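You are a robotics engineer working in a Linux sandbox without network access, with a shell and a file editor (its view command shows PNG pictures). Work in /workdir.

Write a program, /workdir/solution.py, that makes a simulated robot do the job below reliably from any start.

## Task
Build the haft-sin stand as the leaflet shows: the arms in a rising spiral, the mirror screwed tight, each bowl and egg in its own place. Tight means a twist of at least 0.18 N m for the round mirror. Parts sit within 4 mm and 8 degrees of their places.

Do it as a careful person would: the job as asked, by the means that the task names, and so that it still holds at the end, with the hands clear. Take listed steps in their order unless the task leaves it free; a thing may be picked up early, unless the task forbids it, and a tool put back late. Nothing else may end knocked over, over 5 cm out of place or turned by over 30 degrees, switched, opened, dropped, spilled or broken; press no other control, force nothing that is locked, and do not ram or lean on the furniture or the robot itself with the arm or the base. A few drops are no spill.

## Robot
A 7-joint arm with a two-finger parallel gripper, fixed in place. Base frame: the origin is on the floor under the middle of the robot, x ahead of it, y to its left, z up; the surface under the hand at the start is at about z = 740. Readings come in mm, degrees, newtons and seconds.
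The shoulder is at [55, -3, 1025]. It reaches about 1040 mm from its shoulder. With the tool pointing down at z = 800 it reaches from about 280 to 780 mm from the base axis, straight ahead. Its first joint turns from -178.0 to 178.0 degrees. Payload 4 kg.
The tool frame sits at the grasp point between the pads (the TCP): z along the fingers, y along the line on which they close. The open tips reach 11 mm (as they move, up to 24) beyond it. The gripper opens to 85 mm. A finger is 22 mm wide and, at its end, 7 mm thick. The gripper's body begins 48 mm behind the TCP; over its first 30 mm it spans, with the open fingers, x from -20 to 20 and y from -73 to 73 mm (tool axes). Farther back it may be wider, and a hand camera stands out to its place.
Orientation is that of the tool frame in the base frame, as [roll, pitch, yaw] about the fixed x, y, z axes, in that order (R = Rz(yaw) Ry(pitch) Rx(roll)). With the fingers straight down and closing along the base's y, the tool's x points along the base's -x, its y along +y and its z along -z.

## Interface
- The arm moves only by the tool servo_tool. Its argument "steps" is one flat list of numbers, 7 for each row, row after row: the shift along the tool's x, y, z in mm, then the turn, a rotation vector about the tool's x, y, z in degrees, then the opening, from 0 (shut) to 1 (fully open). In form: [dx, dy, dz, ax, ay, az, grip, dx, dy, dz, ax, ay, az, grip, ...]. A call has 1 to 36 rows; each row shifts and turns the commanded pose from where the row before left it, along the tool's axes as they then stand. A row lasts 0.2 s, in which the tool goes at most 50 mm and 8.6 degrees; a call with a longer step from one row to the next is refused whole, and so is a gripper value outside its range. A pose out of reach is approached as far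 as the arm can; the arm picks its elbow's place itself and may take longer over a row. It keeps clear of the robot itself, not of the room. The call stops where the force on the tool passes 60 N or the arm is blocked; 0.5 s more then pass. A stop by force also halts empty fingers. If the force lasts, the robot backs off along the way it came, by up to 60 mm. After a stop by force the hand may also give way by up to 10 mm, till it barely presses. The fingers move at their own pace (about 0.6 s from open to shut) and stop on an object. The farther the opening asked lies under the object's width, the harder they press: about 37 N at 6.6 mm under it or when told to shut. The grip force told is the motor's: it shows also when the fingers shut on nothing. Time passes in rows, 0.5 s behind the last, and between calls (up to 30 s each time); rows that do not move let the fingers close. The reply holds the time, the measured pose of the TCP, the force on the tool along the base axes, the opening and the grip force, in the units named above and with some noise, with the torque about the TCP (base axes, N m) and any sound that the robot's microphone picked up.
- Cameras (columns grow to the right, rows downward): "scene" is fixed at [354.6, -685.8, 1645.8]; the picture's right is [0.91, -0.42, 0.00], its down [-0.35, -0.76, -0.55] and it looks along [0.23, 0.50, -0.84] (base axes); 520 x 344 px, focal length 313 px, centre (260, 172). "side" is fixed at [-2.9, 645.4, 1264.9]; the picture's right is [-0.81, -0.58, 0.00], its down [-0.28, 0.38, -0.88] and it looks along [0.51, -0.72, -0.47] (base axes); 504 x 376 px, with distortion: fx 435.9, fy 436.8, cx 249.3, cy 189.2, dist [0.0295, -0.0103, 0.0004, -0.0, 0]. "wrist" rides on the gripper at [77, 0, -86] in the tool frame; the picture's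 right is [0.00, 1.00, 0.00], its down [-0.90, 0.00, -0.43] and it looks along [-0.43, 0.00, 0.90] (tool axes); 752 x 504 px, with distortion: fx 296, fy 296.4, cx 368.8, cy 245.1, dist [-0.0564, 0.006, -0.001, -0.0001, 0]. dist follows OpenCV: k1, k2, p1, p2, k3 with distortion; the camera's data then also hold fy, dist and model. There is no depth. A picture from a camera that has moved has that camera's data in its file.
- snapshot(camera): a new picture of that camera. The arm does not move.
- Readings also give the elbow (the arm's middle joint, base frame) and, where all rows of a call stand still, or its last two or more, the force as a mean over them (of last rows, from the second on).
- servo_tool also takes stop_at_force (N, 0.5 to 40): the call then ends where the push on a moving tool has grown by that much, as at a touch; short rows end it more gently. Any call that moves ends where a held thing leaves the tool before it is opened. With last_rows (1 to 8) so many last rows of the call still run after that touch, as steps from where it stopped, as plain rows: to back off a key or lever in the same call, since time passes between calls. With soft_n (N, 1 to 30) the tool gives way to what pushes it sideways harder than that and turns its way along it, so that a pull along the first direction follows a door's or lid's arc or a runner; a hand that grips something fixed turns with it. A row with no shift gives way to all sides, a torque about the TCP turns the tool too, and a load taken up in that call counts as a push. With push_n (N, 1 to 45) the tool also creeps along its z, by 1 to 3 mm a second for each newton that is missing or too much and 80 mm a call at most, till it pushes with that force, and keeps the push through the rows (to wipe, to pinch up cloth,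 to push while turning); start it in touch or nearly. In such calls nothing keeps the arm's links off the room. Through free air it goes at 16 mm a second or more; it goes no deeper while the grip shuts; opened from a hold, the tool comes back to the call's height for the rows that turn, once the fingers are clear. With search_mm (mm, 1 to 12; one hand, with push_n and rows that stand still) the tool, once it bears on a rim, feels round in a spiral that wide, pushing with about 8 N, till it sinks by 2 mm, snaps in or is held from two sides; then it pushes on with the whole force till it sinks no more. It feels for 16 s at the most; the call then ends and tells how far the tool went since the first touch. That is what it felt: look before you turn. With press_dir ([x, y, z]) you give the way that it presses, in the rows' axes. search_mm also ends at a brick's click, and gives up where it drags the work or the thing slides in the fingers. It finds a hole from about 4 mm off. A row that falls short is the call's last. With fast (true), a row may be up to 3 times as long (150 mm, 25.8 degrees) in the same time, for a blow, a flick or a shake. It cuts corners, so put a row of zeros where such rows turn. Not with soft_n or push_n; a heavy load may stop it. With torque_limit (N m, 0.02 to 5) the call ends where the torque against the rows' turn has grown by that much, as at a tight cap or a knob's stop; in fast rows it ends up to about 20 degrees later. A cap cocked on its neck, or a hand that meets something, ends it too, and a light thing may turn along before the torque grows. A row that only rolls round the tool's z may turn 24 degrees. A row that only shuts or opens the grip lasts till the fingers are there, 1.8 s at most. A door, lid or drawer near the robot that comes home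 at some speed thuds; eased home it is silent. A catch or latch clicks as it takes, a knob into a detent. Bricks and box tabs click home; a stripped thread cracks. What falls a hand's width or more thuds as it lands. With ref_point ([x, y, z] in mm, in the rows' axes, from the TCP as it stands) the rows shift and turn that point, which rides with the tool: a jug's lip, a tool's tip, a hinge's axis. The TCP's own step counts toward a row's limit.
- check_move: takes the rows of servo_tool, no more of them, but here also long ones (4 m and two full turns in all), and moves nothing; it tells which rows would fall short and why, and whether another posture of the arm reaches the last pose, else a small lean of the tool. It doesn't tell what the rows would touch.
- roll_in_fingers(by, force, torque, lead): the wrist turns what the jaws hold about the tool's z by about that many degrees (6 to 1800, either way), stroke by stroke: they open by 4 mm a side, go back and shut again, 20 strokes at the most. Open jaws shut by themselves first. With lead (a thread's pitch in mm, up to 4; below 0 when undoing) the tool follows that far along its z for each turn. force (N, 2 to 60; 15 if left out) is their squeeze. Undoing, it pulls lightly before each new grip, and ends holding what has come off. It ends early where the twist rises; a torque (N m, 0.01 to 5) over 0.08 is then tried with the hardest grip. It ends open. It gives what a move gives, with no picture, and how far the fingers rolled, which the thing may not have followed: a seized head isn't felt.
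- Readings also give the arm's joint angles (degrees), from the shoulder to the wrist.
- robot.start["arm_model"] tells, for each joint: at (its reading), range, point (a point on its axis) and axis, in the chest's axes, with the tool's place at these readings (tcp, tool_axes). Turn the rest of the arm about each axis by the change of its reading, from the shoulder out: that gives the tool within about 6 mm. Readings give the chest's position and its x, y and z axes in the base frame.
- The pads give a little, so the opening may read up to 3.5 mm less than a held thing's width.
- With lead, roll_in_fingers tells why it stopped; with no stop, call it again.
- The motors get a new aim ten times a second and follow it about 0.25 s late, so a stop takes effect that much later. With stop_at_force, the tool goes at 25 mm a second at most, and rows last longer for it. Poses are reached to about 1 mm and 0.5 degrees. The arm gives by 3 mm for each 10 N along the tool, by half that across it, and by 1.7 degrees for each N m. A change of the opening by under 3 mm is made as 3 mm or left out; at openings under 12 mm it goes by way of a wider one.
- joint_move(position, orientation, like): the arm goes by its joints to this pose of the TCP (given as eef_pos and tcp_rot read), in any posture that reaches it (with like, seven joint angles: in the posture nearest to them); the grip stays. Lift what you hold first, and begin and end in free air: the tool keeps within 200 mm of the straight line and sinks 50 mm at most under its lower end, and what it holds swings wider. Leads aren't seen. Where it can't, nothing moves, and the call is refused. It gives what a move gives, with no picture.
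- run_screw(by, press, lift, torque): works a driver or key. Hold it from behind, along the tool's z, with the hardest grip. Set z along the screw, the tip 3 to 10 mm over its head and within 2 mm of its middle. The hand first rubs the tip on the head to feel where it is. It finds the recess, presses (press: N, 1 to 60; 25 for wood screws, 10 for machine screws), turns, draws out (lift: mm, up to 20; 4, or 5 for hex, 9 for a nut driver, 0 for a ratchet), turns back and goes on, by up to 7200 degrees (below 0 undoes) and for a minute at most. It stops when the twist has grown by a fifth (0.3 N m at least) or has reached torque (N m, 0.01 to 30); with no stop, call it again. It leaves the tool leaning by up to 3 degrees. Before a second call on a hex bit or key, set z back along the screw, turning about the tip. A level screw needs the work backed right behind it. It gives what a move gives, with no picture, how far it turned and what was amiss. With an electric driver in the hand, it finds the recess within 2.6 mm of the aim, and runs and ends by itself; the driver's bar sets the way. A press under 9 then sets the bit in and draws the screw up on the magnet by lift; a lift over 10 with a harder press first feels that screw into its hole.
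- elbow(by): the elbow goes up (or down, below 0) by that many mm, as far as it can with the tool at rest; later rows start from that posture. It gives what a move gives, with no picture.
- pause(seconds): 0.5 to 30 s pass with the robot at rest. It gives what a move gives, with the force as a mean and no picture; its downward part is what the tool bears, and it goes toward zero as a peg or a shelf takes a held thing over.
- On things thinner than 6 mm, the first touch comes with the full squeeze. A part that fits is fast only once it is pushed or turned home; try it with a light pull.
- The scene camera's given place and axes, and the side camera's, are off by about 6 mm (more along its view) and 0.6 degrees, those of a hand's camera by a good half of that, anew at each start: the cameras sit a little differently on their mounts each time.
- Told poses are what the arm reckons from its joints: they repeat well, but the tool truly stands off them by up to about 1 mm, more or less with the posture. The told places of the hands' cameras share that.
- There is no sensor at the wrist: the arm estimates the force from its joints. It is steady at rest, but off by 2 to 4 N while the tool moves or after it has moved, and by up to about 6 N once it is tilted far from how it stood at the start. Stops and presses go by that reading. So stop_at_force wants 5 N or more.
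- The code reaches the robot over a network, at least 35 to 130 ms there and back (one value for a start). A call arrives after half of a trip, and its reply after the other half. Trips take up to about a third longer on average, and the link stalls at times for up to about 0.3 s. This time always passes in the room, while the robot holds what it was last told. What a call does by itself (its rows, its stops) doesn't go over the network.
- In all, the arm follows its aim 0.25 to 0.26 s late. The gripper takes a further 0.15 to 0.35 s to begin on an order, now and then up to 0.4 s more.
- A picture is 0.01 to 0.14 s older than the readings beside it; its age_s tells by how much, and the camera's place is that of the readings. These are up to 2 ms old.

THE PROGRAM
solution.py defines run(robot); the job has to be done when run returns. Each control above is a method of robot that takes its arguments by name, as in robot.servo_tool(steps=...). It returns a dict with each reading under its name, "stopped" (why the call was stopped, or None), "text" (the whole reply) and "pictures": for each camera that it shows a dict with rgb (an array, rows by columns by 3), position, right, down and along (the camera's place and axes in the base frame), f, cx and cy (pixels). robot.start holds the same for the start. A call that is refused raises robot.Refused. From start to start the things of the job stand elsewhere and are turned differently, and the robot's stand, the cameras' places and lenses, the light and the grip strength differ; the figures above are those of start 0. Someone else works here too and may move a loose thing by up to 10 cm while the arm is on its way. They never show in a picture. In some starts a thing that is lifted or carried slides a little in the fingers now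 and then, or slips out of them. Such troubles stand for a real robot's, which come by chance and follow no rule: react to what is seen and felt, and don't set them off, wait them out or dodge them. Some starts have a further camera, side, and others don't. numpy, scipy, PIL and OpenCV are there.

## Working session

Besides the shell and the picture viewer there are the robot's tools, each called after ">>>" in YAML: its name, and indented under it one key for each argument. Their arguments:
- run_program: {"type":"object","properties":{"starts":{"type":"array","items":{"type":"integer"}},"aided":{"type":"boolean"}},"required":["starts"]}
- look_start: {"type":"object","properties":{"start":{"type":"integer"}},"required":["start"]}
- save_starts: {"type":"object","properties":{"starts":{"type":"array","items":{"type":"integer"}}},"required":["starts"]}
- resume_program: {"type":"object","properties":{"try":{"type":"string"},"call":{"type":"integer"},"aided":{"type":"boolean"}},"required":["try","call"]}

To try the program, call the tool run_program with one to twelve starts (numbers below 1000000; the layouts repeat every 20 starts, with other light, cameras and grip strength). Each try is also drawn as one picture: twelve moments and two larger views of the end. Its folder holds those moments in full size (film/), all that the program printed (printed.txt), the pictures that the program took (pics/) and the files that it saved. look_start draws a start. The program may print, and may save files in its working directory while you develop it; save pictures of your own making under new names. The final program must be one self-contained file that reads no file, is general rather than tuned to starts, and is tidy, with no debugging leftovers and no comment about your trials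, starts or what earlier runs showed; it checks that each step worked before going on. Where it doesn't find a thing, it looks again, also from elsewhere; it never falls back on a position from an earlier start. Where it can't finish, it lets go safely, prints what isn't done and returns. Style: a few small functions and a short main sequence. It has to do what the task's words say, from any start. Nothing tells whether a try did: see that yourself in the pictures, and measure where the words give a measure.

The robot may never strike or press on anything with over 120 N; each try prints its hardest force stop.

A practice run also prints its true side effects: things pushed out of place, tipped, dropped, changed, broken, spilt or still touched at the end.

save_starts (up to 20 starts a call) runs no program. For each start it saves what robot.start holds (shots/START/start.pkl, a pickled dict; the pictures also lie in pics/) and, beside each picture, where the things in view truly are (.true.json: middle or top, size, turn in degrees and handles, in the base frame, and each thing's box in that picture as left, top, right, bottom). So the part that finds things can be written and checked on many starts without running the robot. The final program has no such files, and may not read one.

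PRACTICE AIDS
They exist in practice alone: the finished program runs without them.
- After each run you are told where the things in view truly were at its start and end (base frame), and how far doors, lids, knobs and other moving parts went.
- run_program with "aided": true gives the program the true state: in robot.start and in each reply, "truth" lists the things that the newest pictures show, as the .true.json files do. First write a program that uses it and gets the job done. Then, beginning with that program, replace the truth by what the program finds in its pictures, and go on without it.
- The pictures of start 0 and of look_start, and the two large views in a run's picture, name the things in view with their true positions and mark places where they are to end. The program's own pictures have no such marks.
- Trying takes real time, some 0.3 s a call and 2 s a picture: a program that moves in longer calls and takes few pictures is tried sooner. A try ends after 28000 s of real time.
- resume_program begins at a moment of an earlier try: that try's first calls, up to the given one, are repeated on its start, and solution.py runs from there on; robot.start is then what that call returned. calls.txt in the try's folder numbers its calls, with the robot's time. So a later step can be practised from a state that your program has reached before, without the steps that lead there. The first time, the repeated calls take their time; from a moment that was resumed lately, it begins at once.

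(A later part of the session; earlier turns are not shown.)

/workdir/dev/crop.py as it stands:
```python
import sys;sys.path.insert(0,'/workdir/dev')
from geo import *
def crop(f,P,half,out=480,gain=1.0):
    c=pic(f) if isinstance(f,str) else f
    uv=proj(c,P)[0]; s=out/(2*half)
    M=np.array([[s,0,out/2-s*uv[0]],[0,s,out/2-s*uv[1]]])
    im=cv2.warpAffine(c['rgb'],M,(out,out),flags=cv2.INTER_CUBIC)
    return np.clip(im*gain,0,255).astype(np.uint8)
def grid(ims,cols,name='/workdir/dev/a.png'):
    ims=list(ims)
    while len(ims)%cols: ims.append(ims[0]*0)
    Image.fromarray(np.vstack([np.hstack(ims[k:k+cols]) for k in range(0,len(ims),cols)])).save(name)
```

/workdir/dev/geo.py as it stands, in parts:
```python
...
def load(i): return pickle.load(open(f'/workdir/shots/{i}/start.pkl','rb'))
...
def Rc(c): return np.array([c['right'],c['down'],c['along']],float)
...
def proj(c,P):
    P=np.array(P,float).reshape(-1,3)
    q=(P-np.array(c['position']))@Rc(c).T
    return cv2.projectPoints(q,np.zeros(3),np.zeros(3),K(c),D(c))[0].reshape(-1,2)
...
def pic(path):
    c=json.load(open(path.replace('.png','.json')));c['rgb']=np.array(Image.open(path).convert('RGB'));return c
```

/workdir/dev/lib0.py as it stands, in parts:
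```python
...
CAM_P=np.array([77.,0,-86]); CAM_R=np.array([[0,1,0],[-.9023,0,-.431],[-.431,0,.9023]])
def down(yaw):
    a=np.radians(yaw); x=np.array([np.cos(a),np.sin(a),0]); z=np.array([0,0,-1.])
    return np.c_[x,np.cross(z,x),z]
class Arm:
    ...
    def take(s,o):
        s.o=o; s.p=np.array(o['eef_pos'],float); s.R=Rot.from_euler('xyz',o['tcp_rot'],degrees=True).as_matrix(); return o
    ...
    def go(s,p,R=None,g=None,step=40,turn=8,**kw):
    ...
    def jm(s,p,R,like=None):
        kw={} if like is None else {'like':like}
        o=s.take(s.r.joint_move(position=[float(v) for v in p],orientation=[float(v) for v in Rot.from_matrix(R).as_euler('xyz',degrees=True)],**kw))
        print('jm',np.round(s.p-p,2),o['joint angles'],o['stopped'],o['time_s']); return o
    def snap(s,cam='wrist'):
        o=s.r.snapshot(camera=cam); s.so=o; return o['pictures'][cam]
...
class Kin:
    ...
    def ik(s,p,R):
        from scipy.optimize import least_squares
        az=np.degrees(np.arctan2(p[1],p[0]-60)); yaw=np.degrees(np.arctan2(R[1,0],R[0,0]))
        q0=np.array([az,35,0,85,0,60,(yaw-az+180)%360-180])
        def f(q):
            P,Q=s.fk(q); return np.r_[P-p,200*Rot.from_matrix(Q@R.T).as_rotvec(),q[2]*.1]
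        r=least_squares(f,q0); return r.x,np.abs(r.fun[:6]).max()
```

View /workdir/dev/a.png

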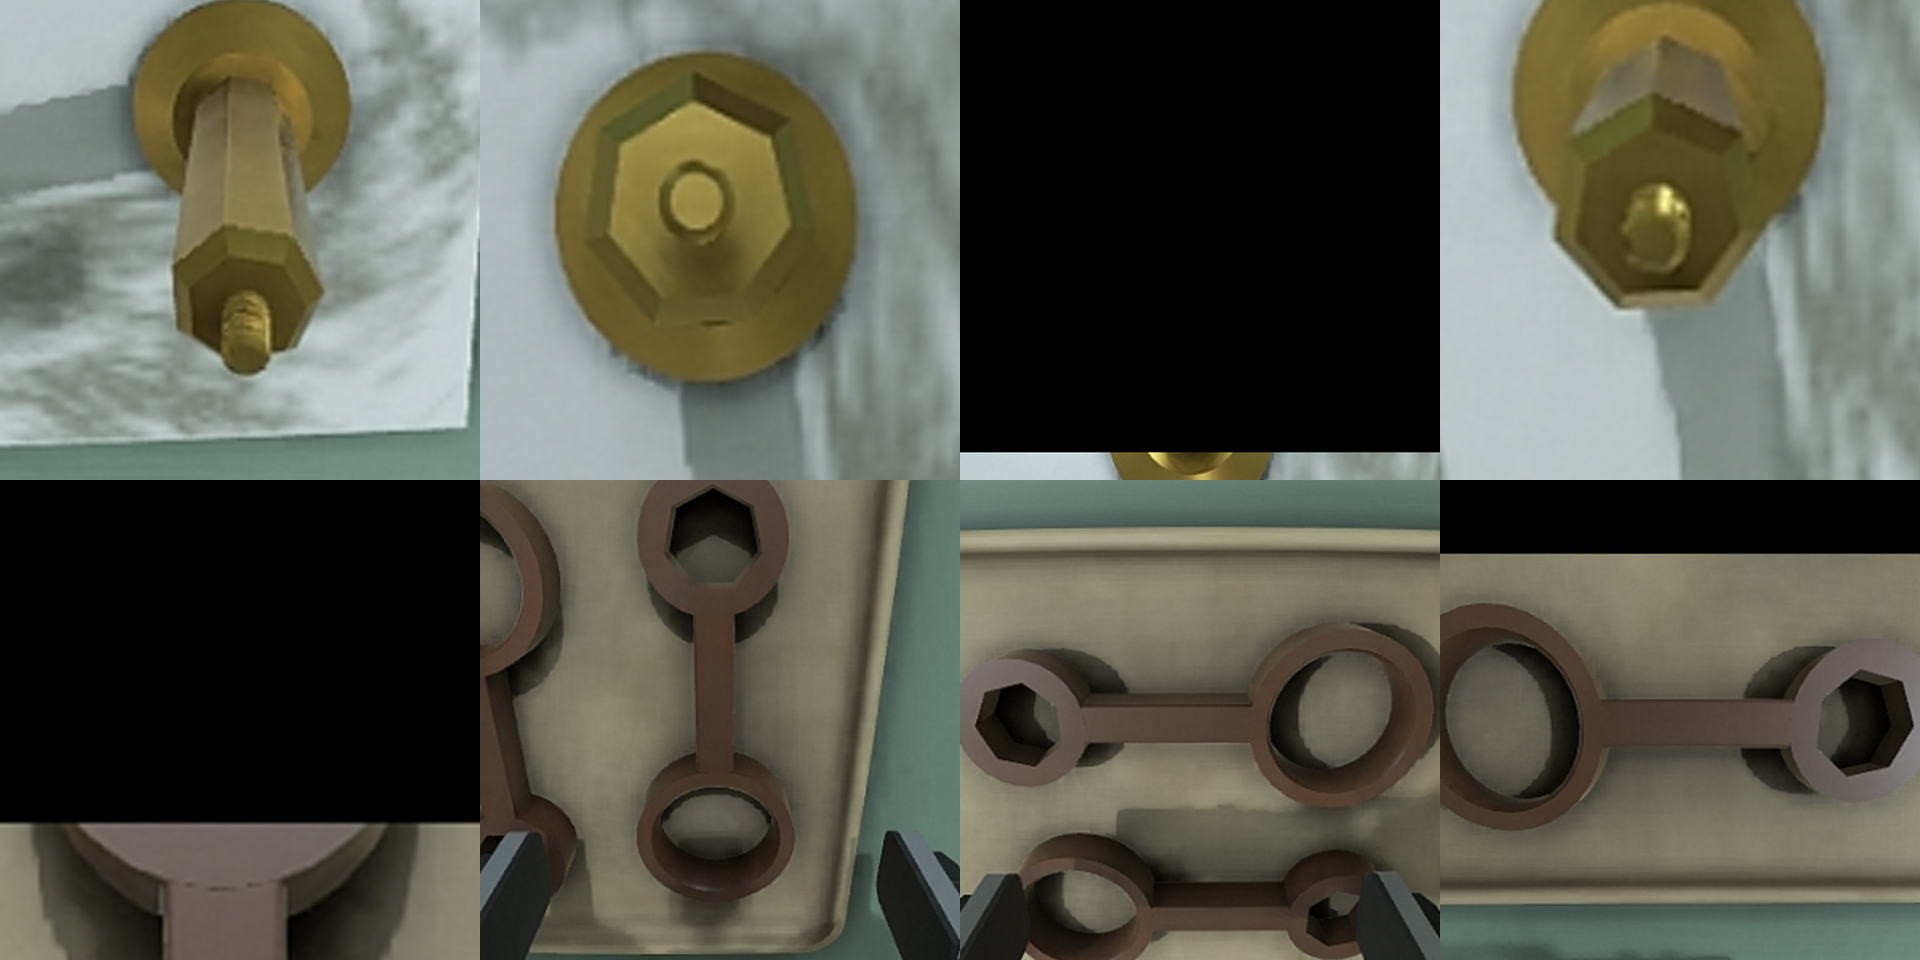

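View /workdir/dev/b.png

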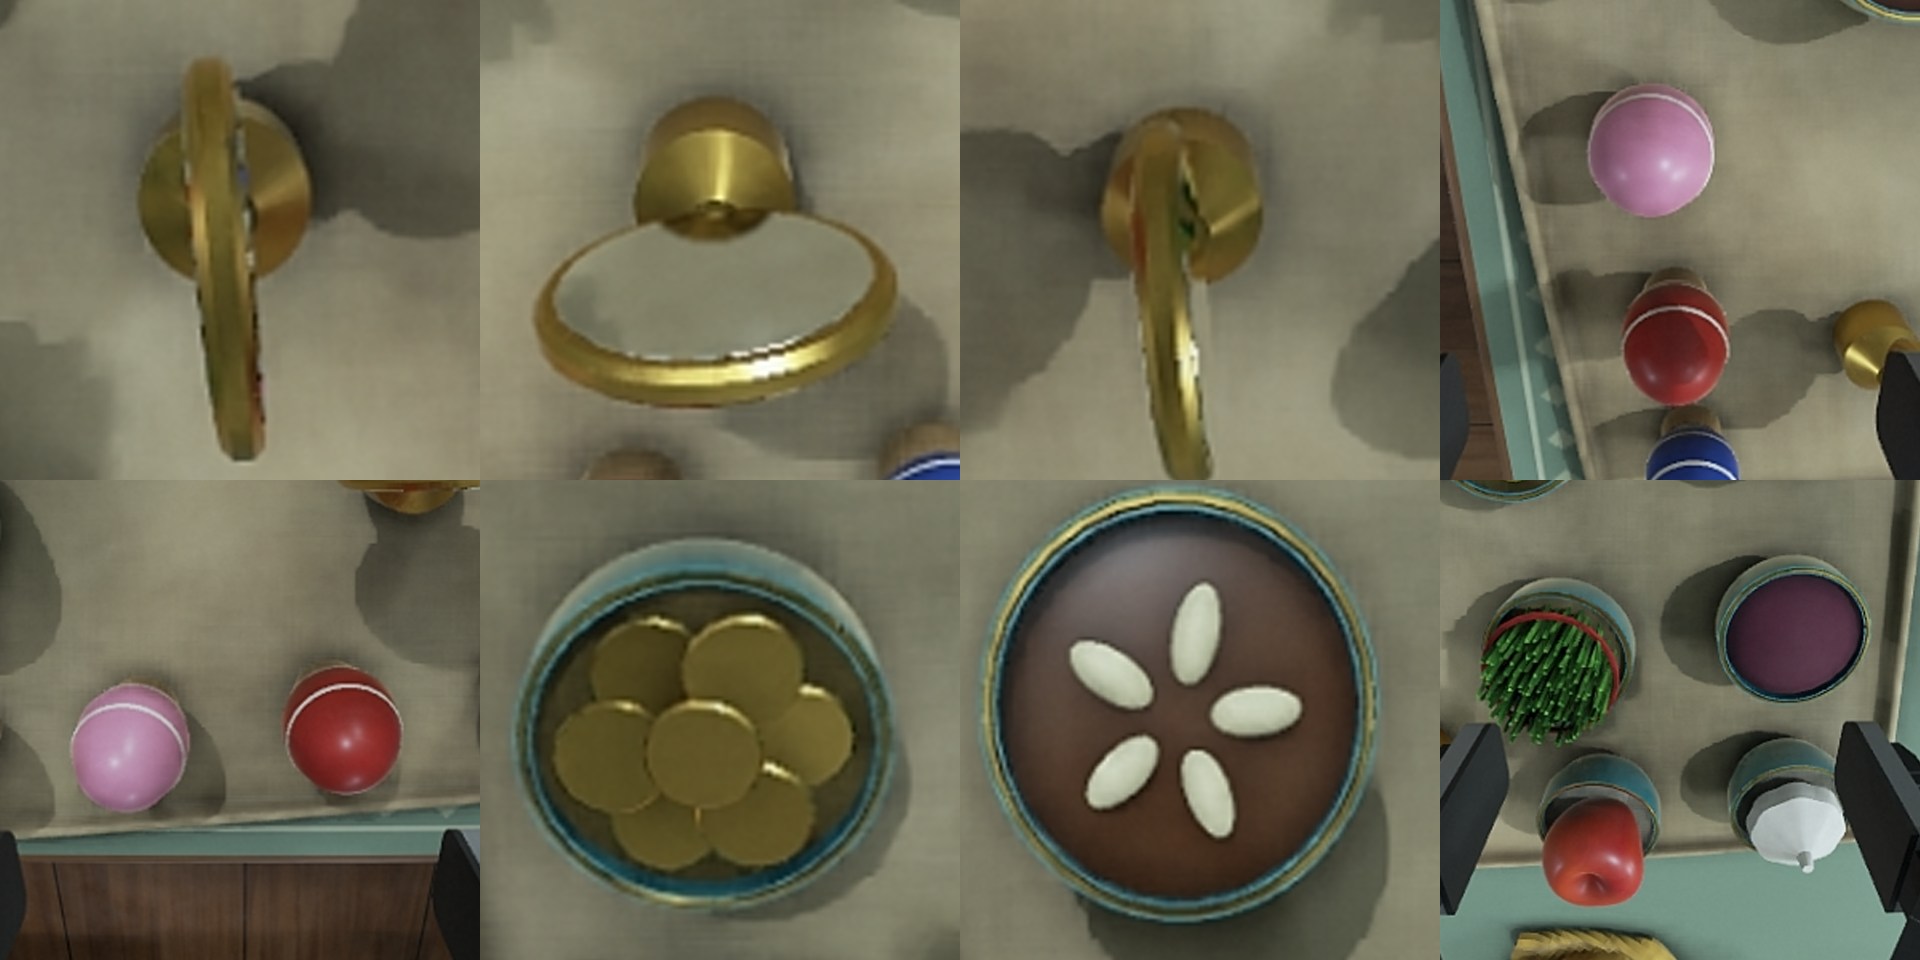

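```bash
cd /workdir; cat dev/lib0.py > solution.py; cat >> solution.py <<'E'
def tilted(yaw,t):
    return down(yaw)@Rot.from_euler('y',t,degrees=True).as_matrix()
def run(robot):
    a=Arm(robot); k=Kin(robot.start)
    def fly(p,R):
        q,e=k.ik(np.array(p,float),R); print('ik',q.round(1),round(e,1)); a.jm(p,R,like=[float(v) for v in q])
    def grip(g):
        a.g=g; a.take(robot.servo_tool(steps=[0,0,0,0,0,0,g])); print('grip',g,a.o['grip_width'])
    fly([450,-280,1050],down(0))
    P=[215,335,1010]
    fly(P,down(125.7))
    for g in (1,.7,.45,.12,0):
        grip(g); a.snap('side'); a.snap()
    grip(1)
    fly(P,down(35.7)); a.snap('side')
    fly([400,0,1000],down(0))
    # low views
    fly([400,40,950],down(-90))
    fly([412,50,800],tilted(-90,-40)); a.snap()
    a.go([412,50,785]); a.snap()
    a.go([412,50,950])
    fly([520,-100,950],tilted(-90,-40))
    fly([612,-10,950],tilted(90,-40))
    a.go([622,-10,830]); a.snap()
    a.go([622,-20,900]); a.snap()
    a.go([622,-10,980])
    fly([450,-220,950],tilted(90,-40))
    a.go([440,-240,800]); a.snap()
    a.go([350,-240,790]); a.snap()
    a.go([350,-240,950])
    fly([400,-500,1000],tilted(-90,-40))
    a.go([385,-500,870]); a.snap()
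    a.go([385,-510,830]); a.snap()
    a.go([385,-510,950])
    fly([530,-520,950],tilted(-90,-40))
    a.go([540,-535,835]); a.snap()
    a.go([540,-520,950])
E
python3 - <<'E'
import sys;sys.path.insert(0,'/workdir/dev')
from lib0 import *
R=down(-90)@Rot.from_euler('y',-40,degrees=True).as_matrix()
print(R.round(2),R@CAM_P,R@CAM_R[2])
E
```

```text
[[ 0.   -1.   -0.  ]
 [-0.77 -0.    0.64]
 [-0.64  0.   -0.77]] [ 6.99672291e-15 -1.14265157e+02  1.63851762e+01] [-5.57307621e-17  9.10152415e-01 -4.14160441e-01]
```

>>> run_program:
  starts: [0]
  aided: true

```text
start 0: the program crashed; ended at 65 s after 41 calls; force stops 0; side effects: none; picture: runs/006_start0/film.png
truly, at the start (base frame, mm): marble base middle [578.0, -100.0, 814.0], turned -88.0 degrees; ring arm middle [412.0, 252.0, 753.0], turned 180.0 degrees; ring arm middle [410.0, 189.0, 753.0], turned 0.0 degrees; ring arm middle [412.0, 126.0, 753.0], turned 180.0 degrees; ring arm middle [410.0, 315.0, 753.0], turned 0.0 degrees; ring arm middle [577.0, 315.0, 753.0], turned 180.0 degrees; ring arm middle [574.0, 252.0, 753.0], turned 0.0 degrees; ring arm middle [576.0, 188.0, 753.0], turned 180.0 degrees; small bowl of garlic middle [582.0, -464.0, 776.0], turned -85.0 degrees; small bowl of wheat sprouts middle [487.0, -386.0, 774.0], turned -85.0 degrees; small bowl of samanu pudding middle [566.0, -292.0, 762.0], turned -85.0 degrees; small bowl of senjed berries middle [391.0, -308.0, 766.0], turned -85.0 degrees; small bowl of apple middle [495.0, -472.0, 776.0], turned -85.0 degrees; small bowl of sumac middle [574.0, -378.0, 766.0], turned -85.0 degrees; small bowl of coins middle [479.0, -300.0, 764.0], turned -85.0 degrees; red painted egg middle [330.0, -432.0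, 773.0], turned -85.0 degrees
truly, at the end (base frame, mm): marble base middle [578.0, -100.0, 814.0], turned -88.0 degrees; ring arm middle [412.0, 252.0, 753.0], turned 180.0 degrees; ring arm middle [410.0, 189.0, 753.0], turned 0.0 degrees; ring arm middle [412.0, 126.0, 753.0], turned 180.0 degrees; ring arm middle [410.0, 315.0, 753.0], turned 0.0 degrees; ring arm middle [577.0, 315.0, 753.0], turned 180.0 degrees; ring arm middle [574.0, 252.0, 753.0], turned 0.0 degrees; ring arm middle [576.0, 188.0, 753.0], turned 180.0 degrees; small bowl of garlic middle [582.0, -464.0, 776.0], turned -85.0 degrees; small bowl of wheat sprouts middle [487.0, -386.0, 774.0], turned -85.0 degrees; small bowl of samanu pudding middle [566.0, -292.0, 762.0], turned -85.0 degrees; small bowl of senjed berries middle [391.0, -308.0, 766.0], turned -85.0 degrees; small bowl of apple middle [495.0, -472.0, 776.0], turned -85.0 degrees; small bowl of sumac middle [574.0, -378.0, 766.0], turned -85.0 degrees; small bowl of coins middle [479.0, -300.0, 764.0], turned -85.0 degrees; red painted egg middle [330.0, -432.0, 773.0], turned -85.0 degrees
[-20.4, 22.7, 3.5, 113.3, -40.5, 68.8, -42.6] [-0.1, 1.4, -1.5] 85.2 44.3 []
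ik [-33.1  40.9   0.   78.8 -32.7  85.7 -46.8] 0.0
jm [ 0.1 -0.1 -0.5] [-33.0, 41.0, 0.5, 78.8, -33.1, 85.9, -46.4] None 46.6
ik [18.8 45.3 -0.  69.9 37.9 82.  59.9] 0.0
jm [0.1 0.  0.2] [18.3, 45.4, -1.1, 69.6, 38.6, 82.6, 59.7] None 52.8
go [622 -10 830] err [ 0.9 -0.4 -0.3] [-0.2 -0.  -0.1] None [18.5, 55.9, 0.0, 72.4, 40.1, 71.9, 51.7] [1.8, -2.7, 1.2] 85.2 54.2 []
go [622 -20 900] err [-1.2  0.   0.7] [ 0.5  -0.08  0.06] None [17.2, 49.2, -0.6, 71.6, 39.3, 77.0, 57.1] [3.0, -2.6, 1.4] 85.2 55.2 []
go [622 -10 980] err [ 0.2  0.6 -0.7] [-0.1  -0.08  0.06] None [18.0, 44.9, -1.1, 64.8, 38.3, 86.4, 63.2] [1.5, -1.0, -0.3] 85.2 56.5 []
ik [ -3.3  23.7  -0.  111.4  51.3  55.3  58.9] 0.0
jm [-0.1 -0.8  0.4] [-2.4, 23.6, 1.1, 111.7, 51.2, 54.8, 59.0] None 59.3
go [ 440 -240  800] err [-0.6  1.4 -0.6] [ 0.    0.08 -0.06] None [0.6, 42.6, 9.3, 119.8, 71.3, 35.8, 30.2] [1.4, -1.8, 0.6] 85.2 60.8 []
go [ 350 -240  790] err [0.1 0.5 0.1] [ 0.1  -0.15  0.13] None [1.4, 41.6, 12.8, 136.5, 96.5, 31.4, 2.1] [2.6, -0.5, 0.0] 85.2 62.1 []
go [ 350 -240  950] err [ 0.   0.4 -0.1] [ 0.1 -0.  -0. ] None [-16.0, 13.8, -9.3, 128.2, 59.5, 50.7, 52.6] [1.4, -1.5, 0.4] 85.2 63.7 []
ik [-65.5  72.1   0.5   0.  -26.4 132.  -40.3] 27.5
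Traceback (most recent call last):
  File "solution.py", line 87, in run
    fly([400,-500,1000],tilted(-90,-40))
    ~~~^^^^^^^^^^^^^^^^^^^^^^^^^^^^^^^^^
  File "solution.py", line 62, in fly
    q,e=k.ik(np.array(p,float),R); print('ik',q.round(1),round(e,1)); a.jm(p,R,like=[float(v) for v in q])
                                                                      ~~~~^^^^^^^^^^^^^^^^^^^^^^^^^^^^^^^^
  File "solution.py", line 30, in jm
    o=s.take(s.r.joint_move(position=[float(v) for v in p],orientation=[float(v) for v in Rot.from_matrix(R).as_euler('xyz',degrees=True)],**kw))
             ~~~~~~~~~~~~~~^^^^^^^^^^^^^^^^^^^^^^^^^^^^^^^^^^^^^^^^^^^^^^^^^^^^^^^^^^^^^^^^^^^^^^^^^^^^^^^^^^^^^^^^^^^^^^^^^^^^^^^^^^^^^^^^^^^^^
Refused: it found no way there; nothing moved
```

```bash
cd /workdir; ls runs/006_start0/pics/*.png | xargs -n1 basename | tr '\n' ' '; grep -c . runs/006_start0/printed.txt; grep grip runs/006_start0/printed.txt
```

```text
000_scene.png 000_side.png 000_wrist.png 006_side.png 007_wrist.png 009_side.png 010_wrist.png 012_side.png 013_wrist.png 016_side.png 017_wrist.png 019_side.png 020_wrist.png 024_side.png 029_wrist.png 032_wrist.png 038_wrist.png 040_wrist.png 045_wrist.png 047_wrist.png 53
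grip 1 85.2
grip 0.7 60.0
grip 0.45 38.0
grip 0.12 10.0
grip 0 0.0
grip 1 85.2
```

```bash
cd /workdir; python3 -c "
import sys;sys.path.insert(0,'dev')
from crop import *
from lib0 import down
P=np.array([215,335,1010.])
def rect(f,ax,s=2.6):
    c=pic(f); X,Z=np.meshgrid(np.arange(-120,120,1/s),np.arange(300,-40,-1/s))
    Q=P+X[...,None]*ax+Z[...,None]*np.array([0,0,1.])
    uv=proj(c,Q).reshape(*X.shape,2).astype(np.float32)
    im=cv2.remap(c['rgb'],uv[...,0],uv[...,1],cv2.INTER_CUBIC); im=(255*(im/255.)**.6).astype(np.uint8)
    for x in range(-100,101,20): 
        for z in range(-20,300,20): cv2.circle(im,(int((x+120)*s),int((300-z)*s)),2 if x%100 or z%100 else 4,(255,0,0) if x and z else (255,255,0),-1)
    return im
d='runs/006_start0/pics/%03d_side.png'
y=down(125.7)[:,1]
grid([rect(d%6,y),rect(d%12,y),rect(d%24,down(35.7)[:,0])],3)
d='runs/006_start0/pics/%03d_wrist.png'
grid([cv2.resize(pic(d%k)['rgb'],None,fx=1.3,fy=1.3,interpolation=cv2.INTER_CUBIC) for k in (32,38,45,47)],2,'dev/b.png')
"
```

```text
(no output)
```

View /workdir/dev/a.png

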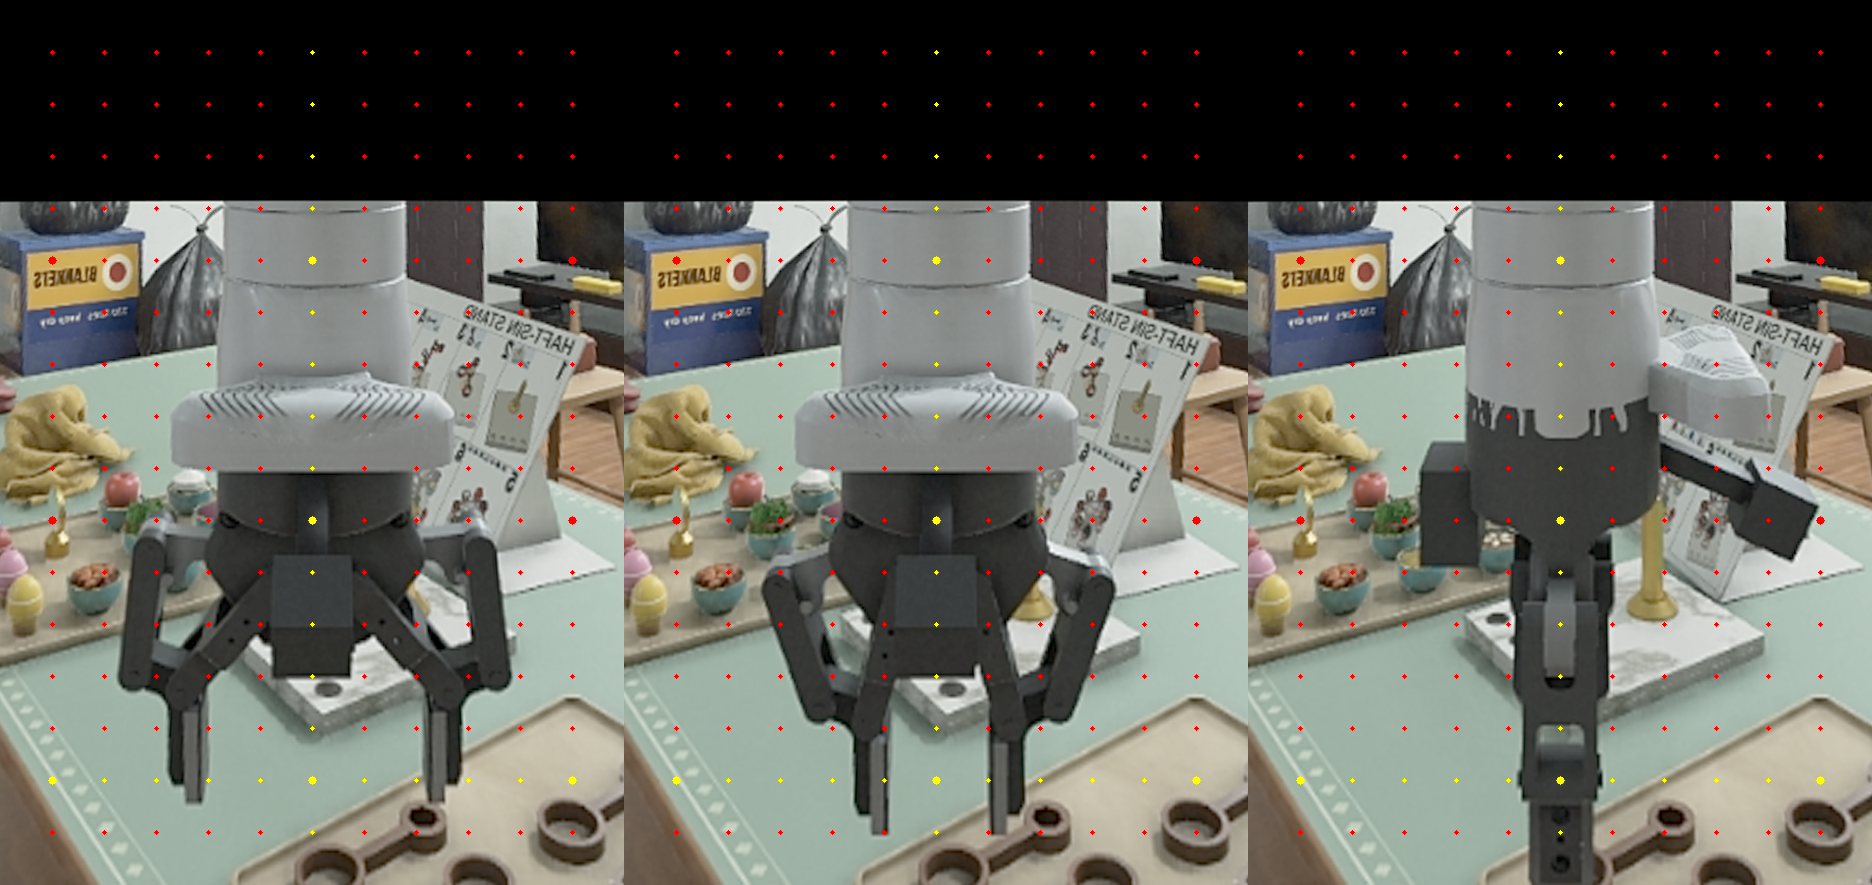

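View /workdir/dev/b.png

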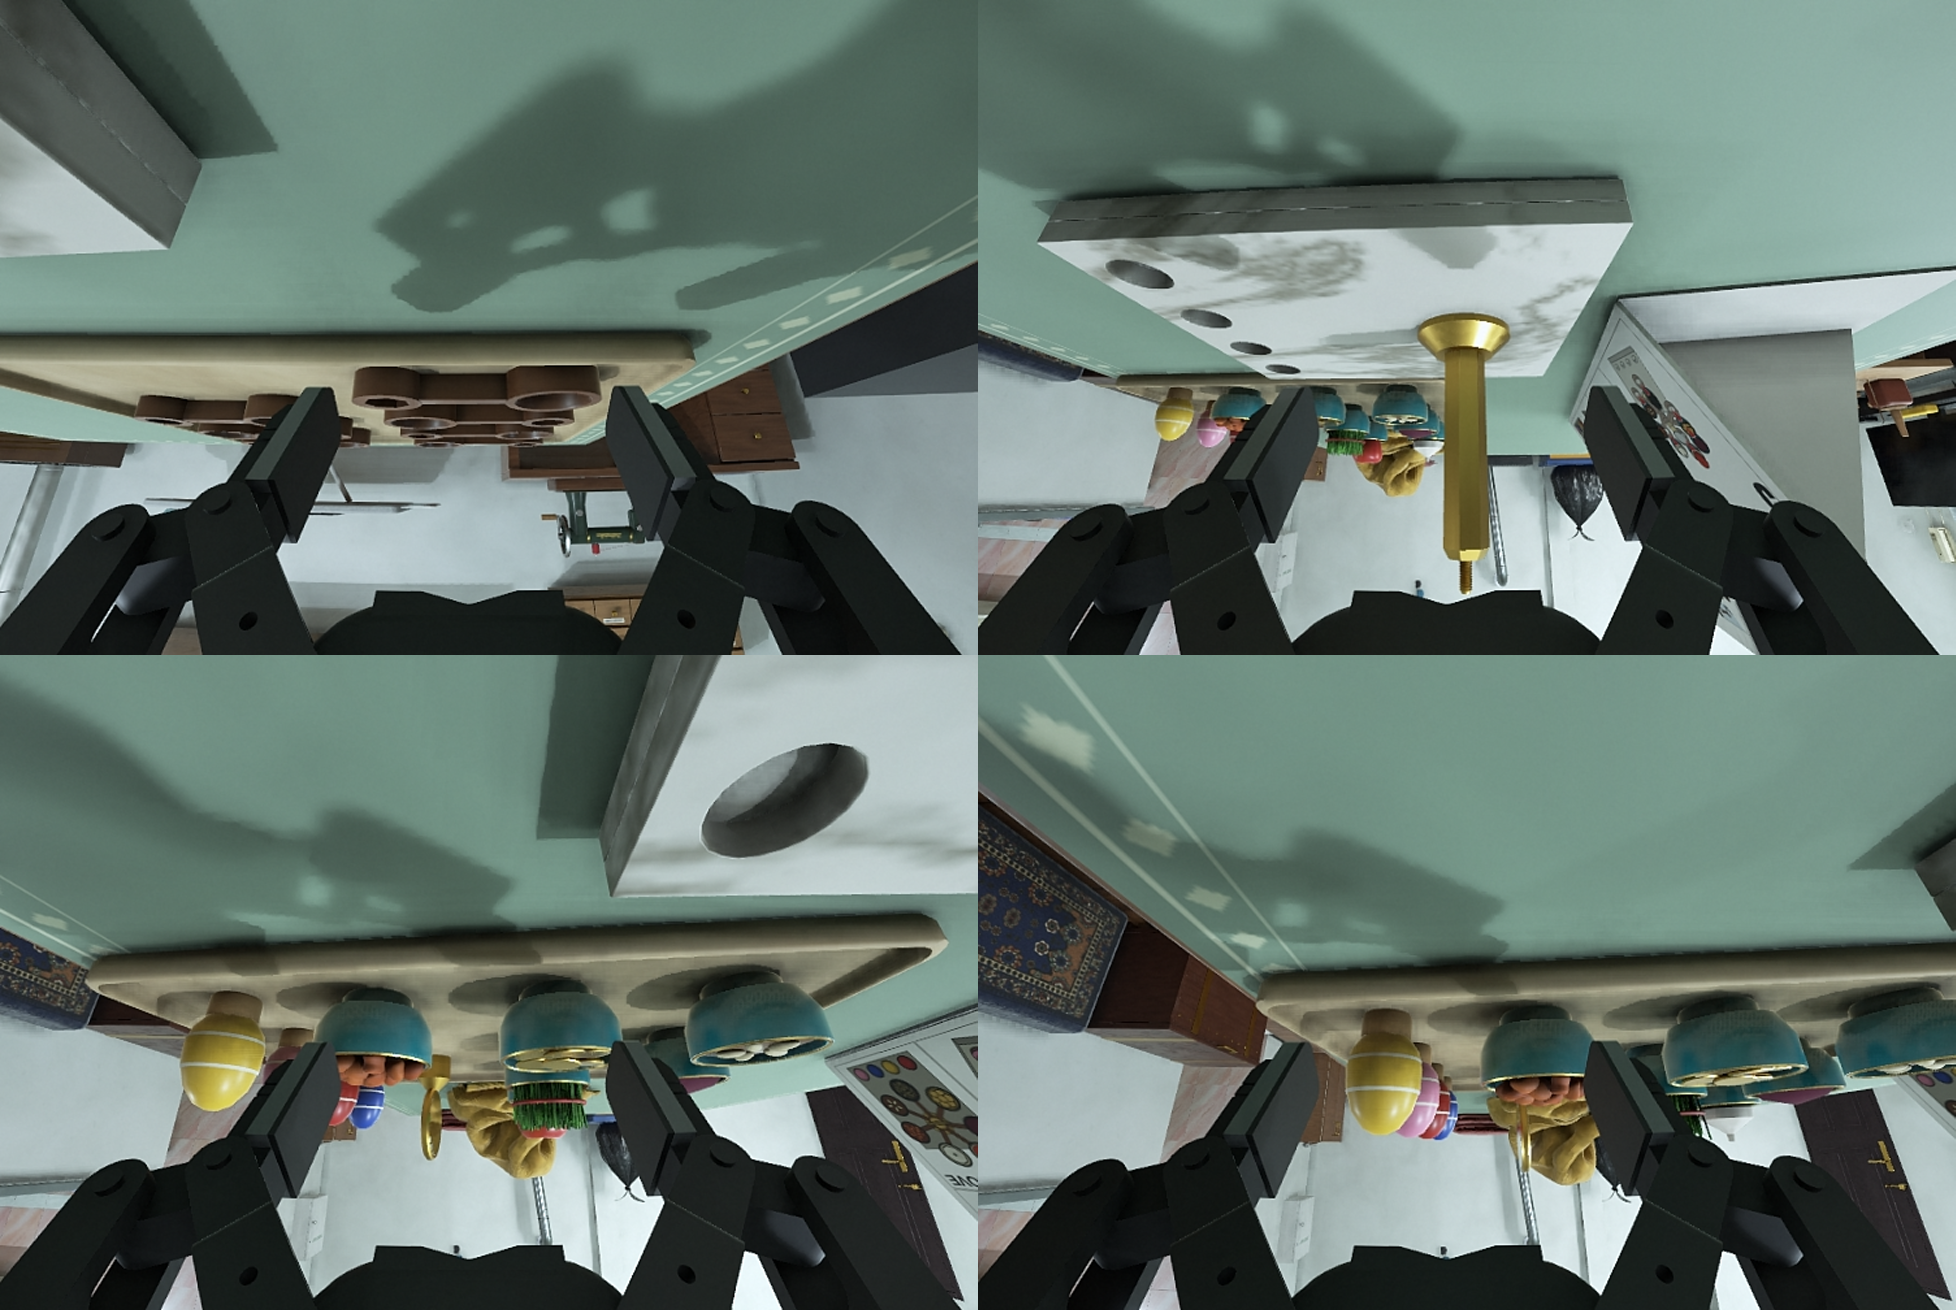

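```bash
cd /workdir; cat > dev/truth.py <<'E'
import json,numpy as np
def truth(i):
    T={}
    for c in ('scene','wrist','side'):
        for t in json.load(open(f'/workdir/shots/{i%20}/pics/000_{c}.true.json'))['things']:
            T[(t['name'],tuple(t['centre']))]=t
    return list(T.values())
if __name__=='__main__':
  for i in range(20):
    T=truth(i); b=[t for t in T if 'base' in t['name']][0]
    a=np.radians(b['yaw']+90); post=np.array(b['centre'][:2])+47*np.array([np.cos(a),np.sin(a)])
    r=lambda p: np.hypot(p[0]-60,p[1]); az=lambda p: np.degrees(np.arctan2(p[1],p[0]-60))
    arms=[t for t in T if 'arm' in t['name']]; bo=[t for t in T if 'bowl' in t['name']]; eg=[t for t in T if 'egg' in t['name']]
    print(i,'post r %.0f az %.0f rel %.0f'%(r(post),az(post),b['yaw']+90-az(post)),'arms r',sorted(int(r(t['centre'])) for t in arms),'az %.0f..%.0f'%(min(az(t['centre']) for t in arms),max(az(t['centre']) for t in arms)),'rel',sorted(int((t['yaw']-az(t['centre'])+180)%360-180) for t in arms),'bowls r %.0f..%.0f az %.0f'%(min(r(t['centre']) for t in bo),max(r(t['centre']) for t in bo),min(az(t['centre']) for t in bo)),'egg %.0f %.0f'%(r(eg[0]['centre']),az(eg[0]['centre'])))
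E
python3 dev/truth.py
```

```text
0 post r 573 az -10 rel 12 arms r [373, 397, 432, 470, 549, 572, 605] az 20..42 rel [-41, -28, -26, 144, 148, 159, 160] bowls r 452..698 az -47 egg 509 -58
1 post r 651 az 48 rel -7 arms r [533, 566, 608, 651, 707, 738, 775] az 72..89 rel [-45, -37, -33, 138, 142, 148, 151] bowls r 504..738 az 12 egg 500 7
2 post r 616 az 54 rel -33 arms r [524, 565, 612, 661, 692, 729, 772] az 79..97 rel [-52, -44, -39, 131, 137, 140, 144] bowls r 414..640 az 16 egg 398 11
3 post r 564 az 10 rel -8 arms r [462, 498, 543, 588, 633, 666, 707] az 39..58 rel [-50, -40, -35, 134, 140, 145, 149] bowls r 355..589 az -35 egg 355 -43
4 post r 553 az -10 rel 0 arms r [367, 395, 435, 476, 543, 568, 603] az 24..47 rel [-45, -32, -29, 140, 145, 155, 156] bowls r 480..726 az -50 egg 521 -58
5 post r 697 az 54 rel -15 arms r [554, 596, 645, 693, 721, 759, 803] az 77..94 rel [-53, -45, -40, 130, 136, 138, 143] bowls r 482..697 az 18 egg 446 16
6 post r 618 az 51 rel -2 arms r [495, 538, 589, 639, 661, 699, 745] az 73..92 rel [-55, -48, -41, 128, 135, 137, 142] bowls r 447..688 az 10 egg 462 3
7 post r 639 az 52 rel 4 arms r [532, 562, 601, 641, 707, 734, 771] az 73..90 rel [-43, -33, -30, 141, 145, 152, 153] bowls r 478..714 az 14 egg 480 9
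8 post r 675 az 54 rel -11 arms r [580, 627, 679, 730, 741, 783, 831] az 76..93 rel [-57, -51, -44, 125, 132, 132, 138] bowls r 465..697 az 17 egg 457 12
9 post r 526 az 1 rel -12 arms r [395, 430, 473, 519, 569, 599, 638] az 28..50 rel [-49, -38, -33, 135, 141, 148, 151] bowls r 414..657 az -42 egg 439 -51
10 post r 514 az -2 rel -9 arms r [388, 420, 462, 507, 563, 592, 629] az 29..50 rel [-48, -36, -32, 137, 142, 150, 153] bowls r 445..691 az -46 egg 484 -55
11 post r 625 az 11 rel 8 arms r [553, 585, 626, 666, 728, 756, 794] az 36..52 rel [-44, -35, -32, 139, 143, 149, 151] bowls r 463..691 az -28 egg 448 -32
12 post r 560 az -7 rel 2 arms r [382, 415, 457, 501, 556, 585, 624] az 28..50 rel [-48, -37, -32, 136, 142, 150, 153] bowls r 430..675 az -44 egg 464 -54
13 post r 544 az 10 rel 5 arms r [447, 491, 542, 593, 612, 650, 696] az 35..55 rel [-57, -49, -42, 126, 133, 135, 142] bowls r 373..616 az -36 egg 397 -46
14 post r 637 az 47 rel -14 arms r [494, 532, 577, 623, 665, 699, 741] az 71..90 rel [-50, -41, -36, 133, 139, 143, 147] bowls r 507..749 az 8 egg 526 1
15 post r 606 az 49 rel -8 arms r [488, 514, 552, 589, 663, 688, 722] az 75..93 rel [-40, -30, -27, 144, 147, 156, 157] bowls r 447..677 az 9 egg 438 4
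16 post r 673 az 53 rel 2 arms r [544, 565, 596, 628, 721, 741, 770] az 75..92 rel [-35, -24, -23, 150, 151, 160, 161] bowls r 479..714 az 12 egg 476 7
17 post r 622 az 43 rel 9 arms r [461, 506, 558, 609, 626, 665, 711] az 74..93 rel [-58, -50, -43, 125, 132, 134, 141] bowls r 460..703 az 6 egg 484 -2
18 post r 537 az 7 rel -14 arms r [443, 493, 547, 601, 603, 645, 694] az 34..54 rel [-62, -56, -47, 120, 128, 129, 137] bowls r 378..609 az -38 egg 373 -44
19 post r 529 az 2 rel 5 arms r [384, 425, 474, 523, 554, 589, 632] az 28..51 rel [-55, -45, -38, 129, 137, 141, 146] bowls r 405..648 az -44 egg 431 -53
```

```bash
cd /workdir; cat > dev/fit0.py <<'E'
import sys;sys.path.insert(0,'/workdir/dev')
from geo import *
from crop import grid
from scipy.spatial.transform import Rotation as Rot
from scipy.optimize import least_squares
from scipy.ndimage import map_coordinates
class V:
    def __init__(s,c):
        s.c=c; s.rgb=c['rgb']; s.im=cv2.GaussianBlur(c['rgb'].astype(np.float32),(0,0),.6)
        s.R0=Rot.from_matrix(Rc(c)).as_matrix(); s.p0=np.array(c['position'],float); s.set(np.zeros(6))
    def set(s,e):
        s.p=s.p0+s.R0.T@e[:3]; s.R=Rot.from_rotvec(e[3:]/100).as_matrix()@s.R0
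    def proj(s,P):
        q=(P-s.p)@s.R.T; x=q[...,0]/q[...,2]; y=q[...,1]/q[...,2]; r2=x*x+y*y; k1,k2,p1,p2,k3=s.c['dist']
        f=1+k1*r2+k2*r2*r2
        return np.stack([s.c['f']*(x*f+2*p1*x*y+p2*(r2+2*x*x))+s.c['cx'],s.c['fy']*(y*f+p1*(r2+2*y*y)+2*p2*x*y)+s.c['cy']],-1)-.5
    def sample(s,uv):
        return np.stack([map_coordinates(s.im[...,k],[uv[...,1],uv[...,0]],order=1,mode='nearest') for k in range(3)],-1)
    def edges(s,P,N,reach):
        uv=s.proj(P); T=np.cross(N,[0,0,1.]); t=s.proj(P+.1*T)-uv; n=np.c_[t[:,1],-t[:,0]]; n/=np.linalg.norm(n,axis=1)[:,None]
        o=np.arange(-reach-1,reach+1.01,.25); pr=s.sample(uv[:,None]+o[None,:,None]*n[:,None])
        g=np.linalg.norm(pr[:,4:]-pr[:,:-4],axis=2); o=o[2:-2]; k=g.argmax(1); 
        w=np.clip(g-.7*g.max(1)[:,None],0,None)*(np.abs(o-o[k][:,None])<1.1); d=(w*o).sum(1)/(w.sum(1)+1e-9)
        ok=(g.max(1)>10)&(uv[:,0]>5)&(uv[:,0]<746)&(uv[:,1]>5)&((uv[:,1]<290)|((np.abs(uv[:,0]-369)<95)&(uv[:,1]<445)))&(np.abs(d)<reach)
        return uv+d[:,None]*n,n,ok
def circle(c,r,n=36,sg=1):
    a=np.arange(n)*2*np.pi/n; N=np.c_[np.cos(a),np.sin(a),0*a]; return np.array(c)+r*N,sg*N
def poly(V_,n,sg=1,m=.15):
    P=[];N=[]
    for a,b in zip(V_,np.roll(V_,-1,0)):
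        t=np.linspace(m,1-m,n)[:,None]; P.append(a+(b-a)*t); d=(b-a)/np.linalg.norm(b-a); N.append(np.tile([sg*d[1],-sg*d[0],0],(n,1)))
    return np.vstack(P),np.vstack(N)
def hept(r,z,a0=0):
    a=a0+(np.arange(7)+.5)*2*np.pi/7; return np.c_[r/np.cos(np.pi/7)*np.cos(a),r/np.cos(np.pi/7)*np.sin(a),np.full(7,z)]
def place(parts,x,y,yaw):
    R=Rot.from_euler('z',yaw,degrees=True).as_matrix()
    return np.vstack([p[0] for p in parts])@R.T+[x,y,0],np.vstack([p[1] for p in parts])@R.T
def fit(views,model,x0,reaches,cam=None,far=False):
    x=np.array(x0,float); n=len(x)
    if cam is None: x=np.r_[x,np.zeros(6)]
    for reach in reaches:
        obs=[]
        for v in views:
            v.set(x[n:] if cam is None else cam); P,N=model(x[:n]); t,nn,ok=v.edges(P,N,reach)
            if far: ok&=((P-v.p)*N).sum(1)>-3
            obs.append((t,nn,ok))
        def f(x):
            P,N=model(x[:n]); r=[]
            for v,(t,nn,ok) in zip(views,obs):
                if cam is None: v.set(x[n:])
                r.append(((v.proj(P[ok])-t[ok])*nn[ok]).sum(1))
            return np.concatenate(r+[(x[:n]-x0)*1e-3])
        r=least_squares(f,x,loss='cauchy',f_scale=max(.3,reach/6)); x=r.x
    print('n',len(r.fun),'med',np.median(np.abs(r.fun)).round(3))
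    return x
def draw(v,P,half=None,out=480,ctr=None):
    uv=v.proj(P); c=(uv.min(0)+uv.max(0))/2 if ctr is None else v.proj(np.array(ctr,float)); half=half or (uv.max(0)-uv.min(0)).max()*.6; s=out/(2*half)
    im=cv2.warpAffine(v.rgb,np.array([[s,0,out/2-s*c[0]],[0,s,out/2-s*c[1]]]),(out,out),flags=cv2.INTER_CUBIC)
    for q in (uv-c)*s+out/2: cv2.circle(im,(int(q[0]*16),int(q[1]*16)),20,(255,0,255),-1,cv2.LINE_AA,4)
    return im
def views(run,ks): return [V(pic('/workdir/runs/%s/pics/%03d_wrist.png'%(run,k))) for k in ks]
E
cat > dev/m1.py <<'E'
from fit0 import *
np.set_printoptions(precision=2,suppress=True)
vs=views('005_start0',[30,32,35,37,40])+views('004_start0',[15,17,21,23])+views('003_start0',[27])+views('006_start0',[38,40,45])
def model(x):
    X,Y,yaw,z,f,b,w,hx,hs,hr=x
    parts=[poly(np.array([[f,-w,z],[f,w,z],[-b,w,z],[-b,-w,z]]),25,m=.03)]+[circle([hx,hs*(k-1.5),z],hr,24,-1) for k in range(4)]
    return place(parts,X,Y,yaw)
def model0(x): return model([*x[:4],157,63,95,*x[4:]])
x=fit(vs,model0,[625,-98,182,760,133,46,12],[12,8,5,3,2,2]); print(x)
cam=x[7:]; base=x[:3]
def m2(x): return model([*base,*x])
print(fit(vs,m2,[760,157,63,95,*x[4:7]],[2,2],cam=cam))
for v in vs[:10]:
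    print(fit([v],lambda y:model0([*y,*x[3:7]]),x[:3],[2,2],cam=cam))
grid([draw(v,model0(x[:7])[0],376,ctr=None) for v in vs[:8]],4)
E
cd dev; python3 m1.py
```

```text
n 2077 med 0.17
[625.16 -98.49 182.2  761.86 134.03  46.04  12.48   1.98  -0.87   0.9
   0.14  -0.23  -0.42]
n 2074 med 0.166
[761.89 156.93  62.94  95.   134.02  46.04  12.48]
n 136 med 0.083
[625.06 -98.57 182.18]
n 191 med 0.1
[625.02 -98.54 182.21]
n 199 med 0.103
[625.05 -98.38 182.17]
n 191 med 0.075
[625.33 -98.49 182.21]
n 148 med 0.107
[625.23 -98.6  182.19]
n 192 med 0.109
[625.2  -98.55 182.19]
n 176 med 0.104
[625.07 -98.64 182.26]
n 159 med 0.095
[625.01 -98.25 182.19]
n 121 med 0.119
[625.42 -98.55 182.19]
n 173 med 0.095
[625.5  -98.23 182.22]
```

```bash
cd /workdir/dev; cat > m2.py <<'E'
from fit0 import *
np.set_printoptions(precision=2,suppress=True)
cam=np.array([1.98,-.87,.9,.14,-.23,-.42])
vs=views('005_start0',[30,32,35,37,40])+views('004_start0',[15,17])
def top(x): return place([poly(hept(x[2],x[3]),6)],x[0],x[1],182.2)
x=fit(vs,top,[625.15,-98.5,7.8,873],[2,1.5,1.5],cam); print('post top',x)
x=fit(vs,top,[625.15,-98.5,9.6,870],[2,1.5,1.5],cam); print('post shoulder',x)
x=fit(vs,lambda x:circle([x[0],x[1],x[3]],x[2]),[625.15,-98.5,24,765],[4,2,1.5,1.5],cam,far=True); print('collar',x)
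va=views('005_start0',[52,55,57,60,44,47,50])
def arm(x,z=760):
    X,Y,yaw,rh,ah,L,ro,ri,w=x
    bar=np.linspace(20,L-27,12); 
    return place([circle([0,0,z],rh),poly(hept(ah,z),5,-1),circle([L,0,z],ro),circle([L,0,z],ri,36,-1)]+[(np.c_[bar,0*bar+s*w,0*bar+z],np.tile([0,s,0.],(12,1))) for s in (1,-1)],X,Y,yaw)
x=fit(va,lambda x:arm(x[:9],x[9]),[457,126,180,17,10.5,84,23.5,19,5,760],[4,3,2,1.5,1.5],cam,far=True); print('arm',x)
ims=[draw(v,arm(x[:9],x[9])[0]) for v in va[:2]]
vb=views('005_start0',[65,68,71,86,88,90])
for c in ([479,-300],[566,-292]):
    x=fit(vb,lambda x:circle([x[0],x[1],x[3]],x[2],60),[*c,28,778],[4,2,1.5,1.5],cam,far=True); print('bowl',x)
ims+=[draw(v,circle([x[0],x[1],x[3]],x[2],60)[0]) for v in vb[3:5]]
grid(ims,4)
def side(v,c,half,z0,z1,s):
    v.set(cam); d=np.array(c)-v.p[:2]; d/=np.linalg.norm(d); u=np.array([d[1],-d[0],0])
    X,Z=np.meshgrid(np.arange(-half,half,1/s),np.arange(z1,z0,-1/s)); Q=np.r_[c,0]+X[...,None]*u+Z[...,None]*np.array([0,0,1.])
    uv=v.proj(Q).astype(np.float32); im=cv2.remap(v.rgb,uv[...,0],uv[...,1],cv2.INTER_CUBIC); im=(255*(im/255.)**.7).astype(np.uint8)
    for x in range(-30,31,5):
        for z in range(z0,z1,5): cv2.circle(im,(int((x+half)*s),int((z1-z)*s)),1 if x%10 or z%10 else 2,(255,0,0) if x else (0,0,255),-1)
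    for z in range(z0,z1,10): cv2.putText(im,str(z),(0,int((z1-z)*s)),0,.4,(255,255,255))
    return im
v32,v38,v40,v45,v47=views('006_start0',[32,38,40,45,47])
for v in (v45,v47): v.set(cam)
from geo import tri
a=[side(v38,[625.15,-98.5],32,755,825,6),side(v38,[625.15,-98.5],32,825,895,6),side(v45,[479,-300],32,740,810,6),side(v47,[318,-296],32,740,810,6),side(v45,[405,-448],32,745,815,6)]
b=[side(v32,[412,126],32,730,800,6),side(v47,[391,-308],32,740,810,6),side(v45,[487,-386],32,740,810,6),side(v47,[318,-296],32,740,810,6),side(v47,[405,-448],32,745,815,6)]
grid(a+b,5,'b.png')
E
python3 m2.py
```

```text
n 126 med 0.363
post top [625.49 -98.41   8.02 871.06]
n 106 med 0.445
post shoulder [625.68 -98.53   9.56 872.95]
n 185 med 0.169
collar [628.07 -98.43  25.98 765.95]
n 444 med 0.303
arm [455.78 125.   179.74  17.    10.21  81.99  23.52  18.22   4.78 760.04]
n 158 med 0.45
bowl [ 478.11 -300.62   27.53  775.26]
n 179 med 0.452
bowl [ 565.36 -292.16   27.27  778.86]
```

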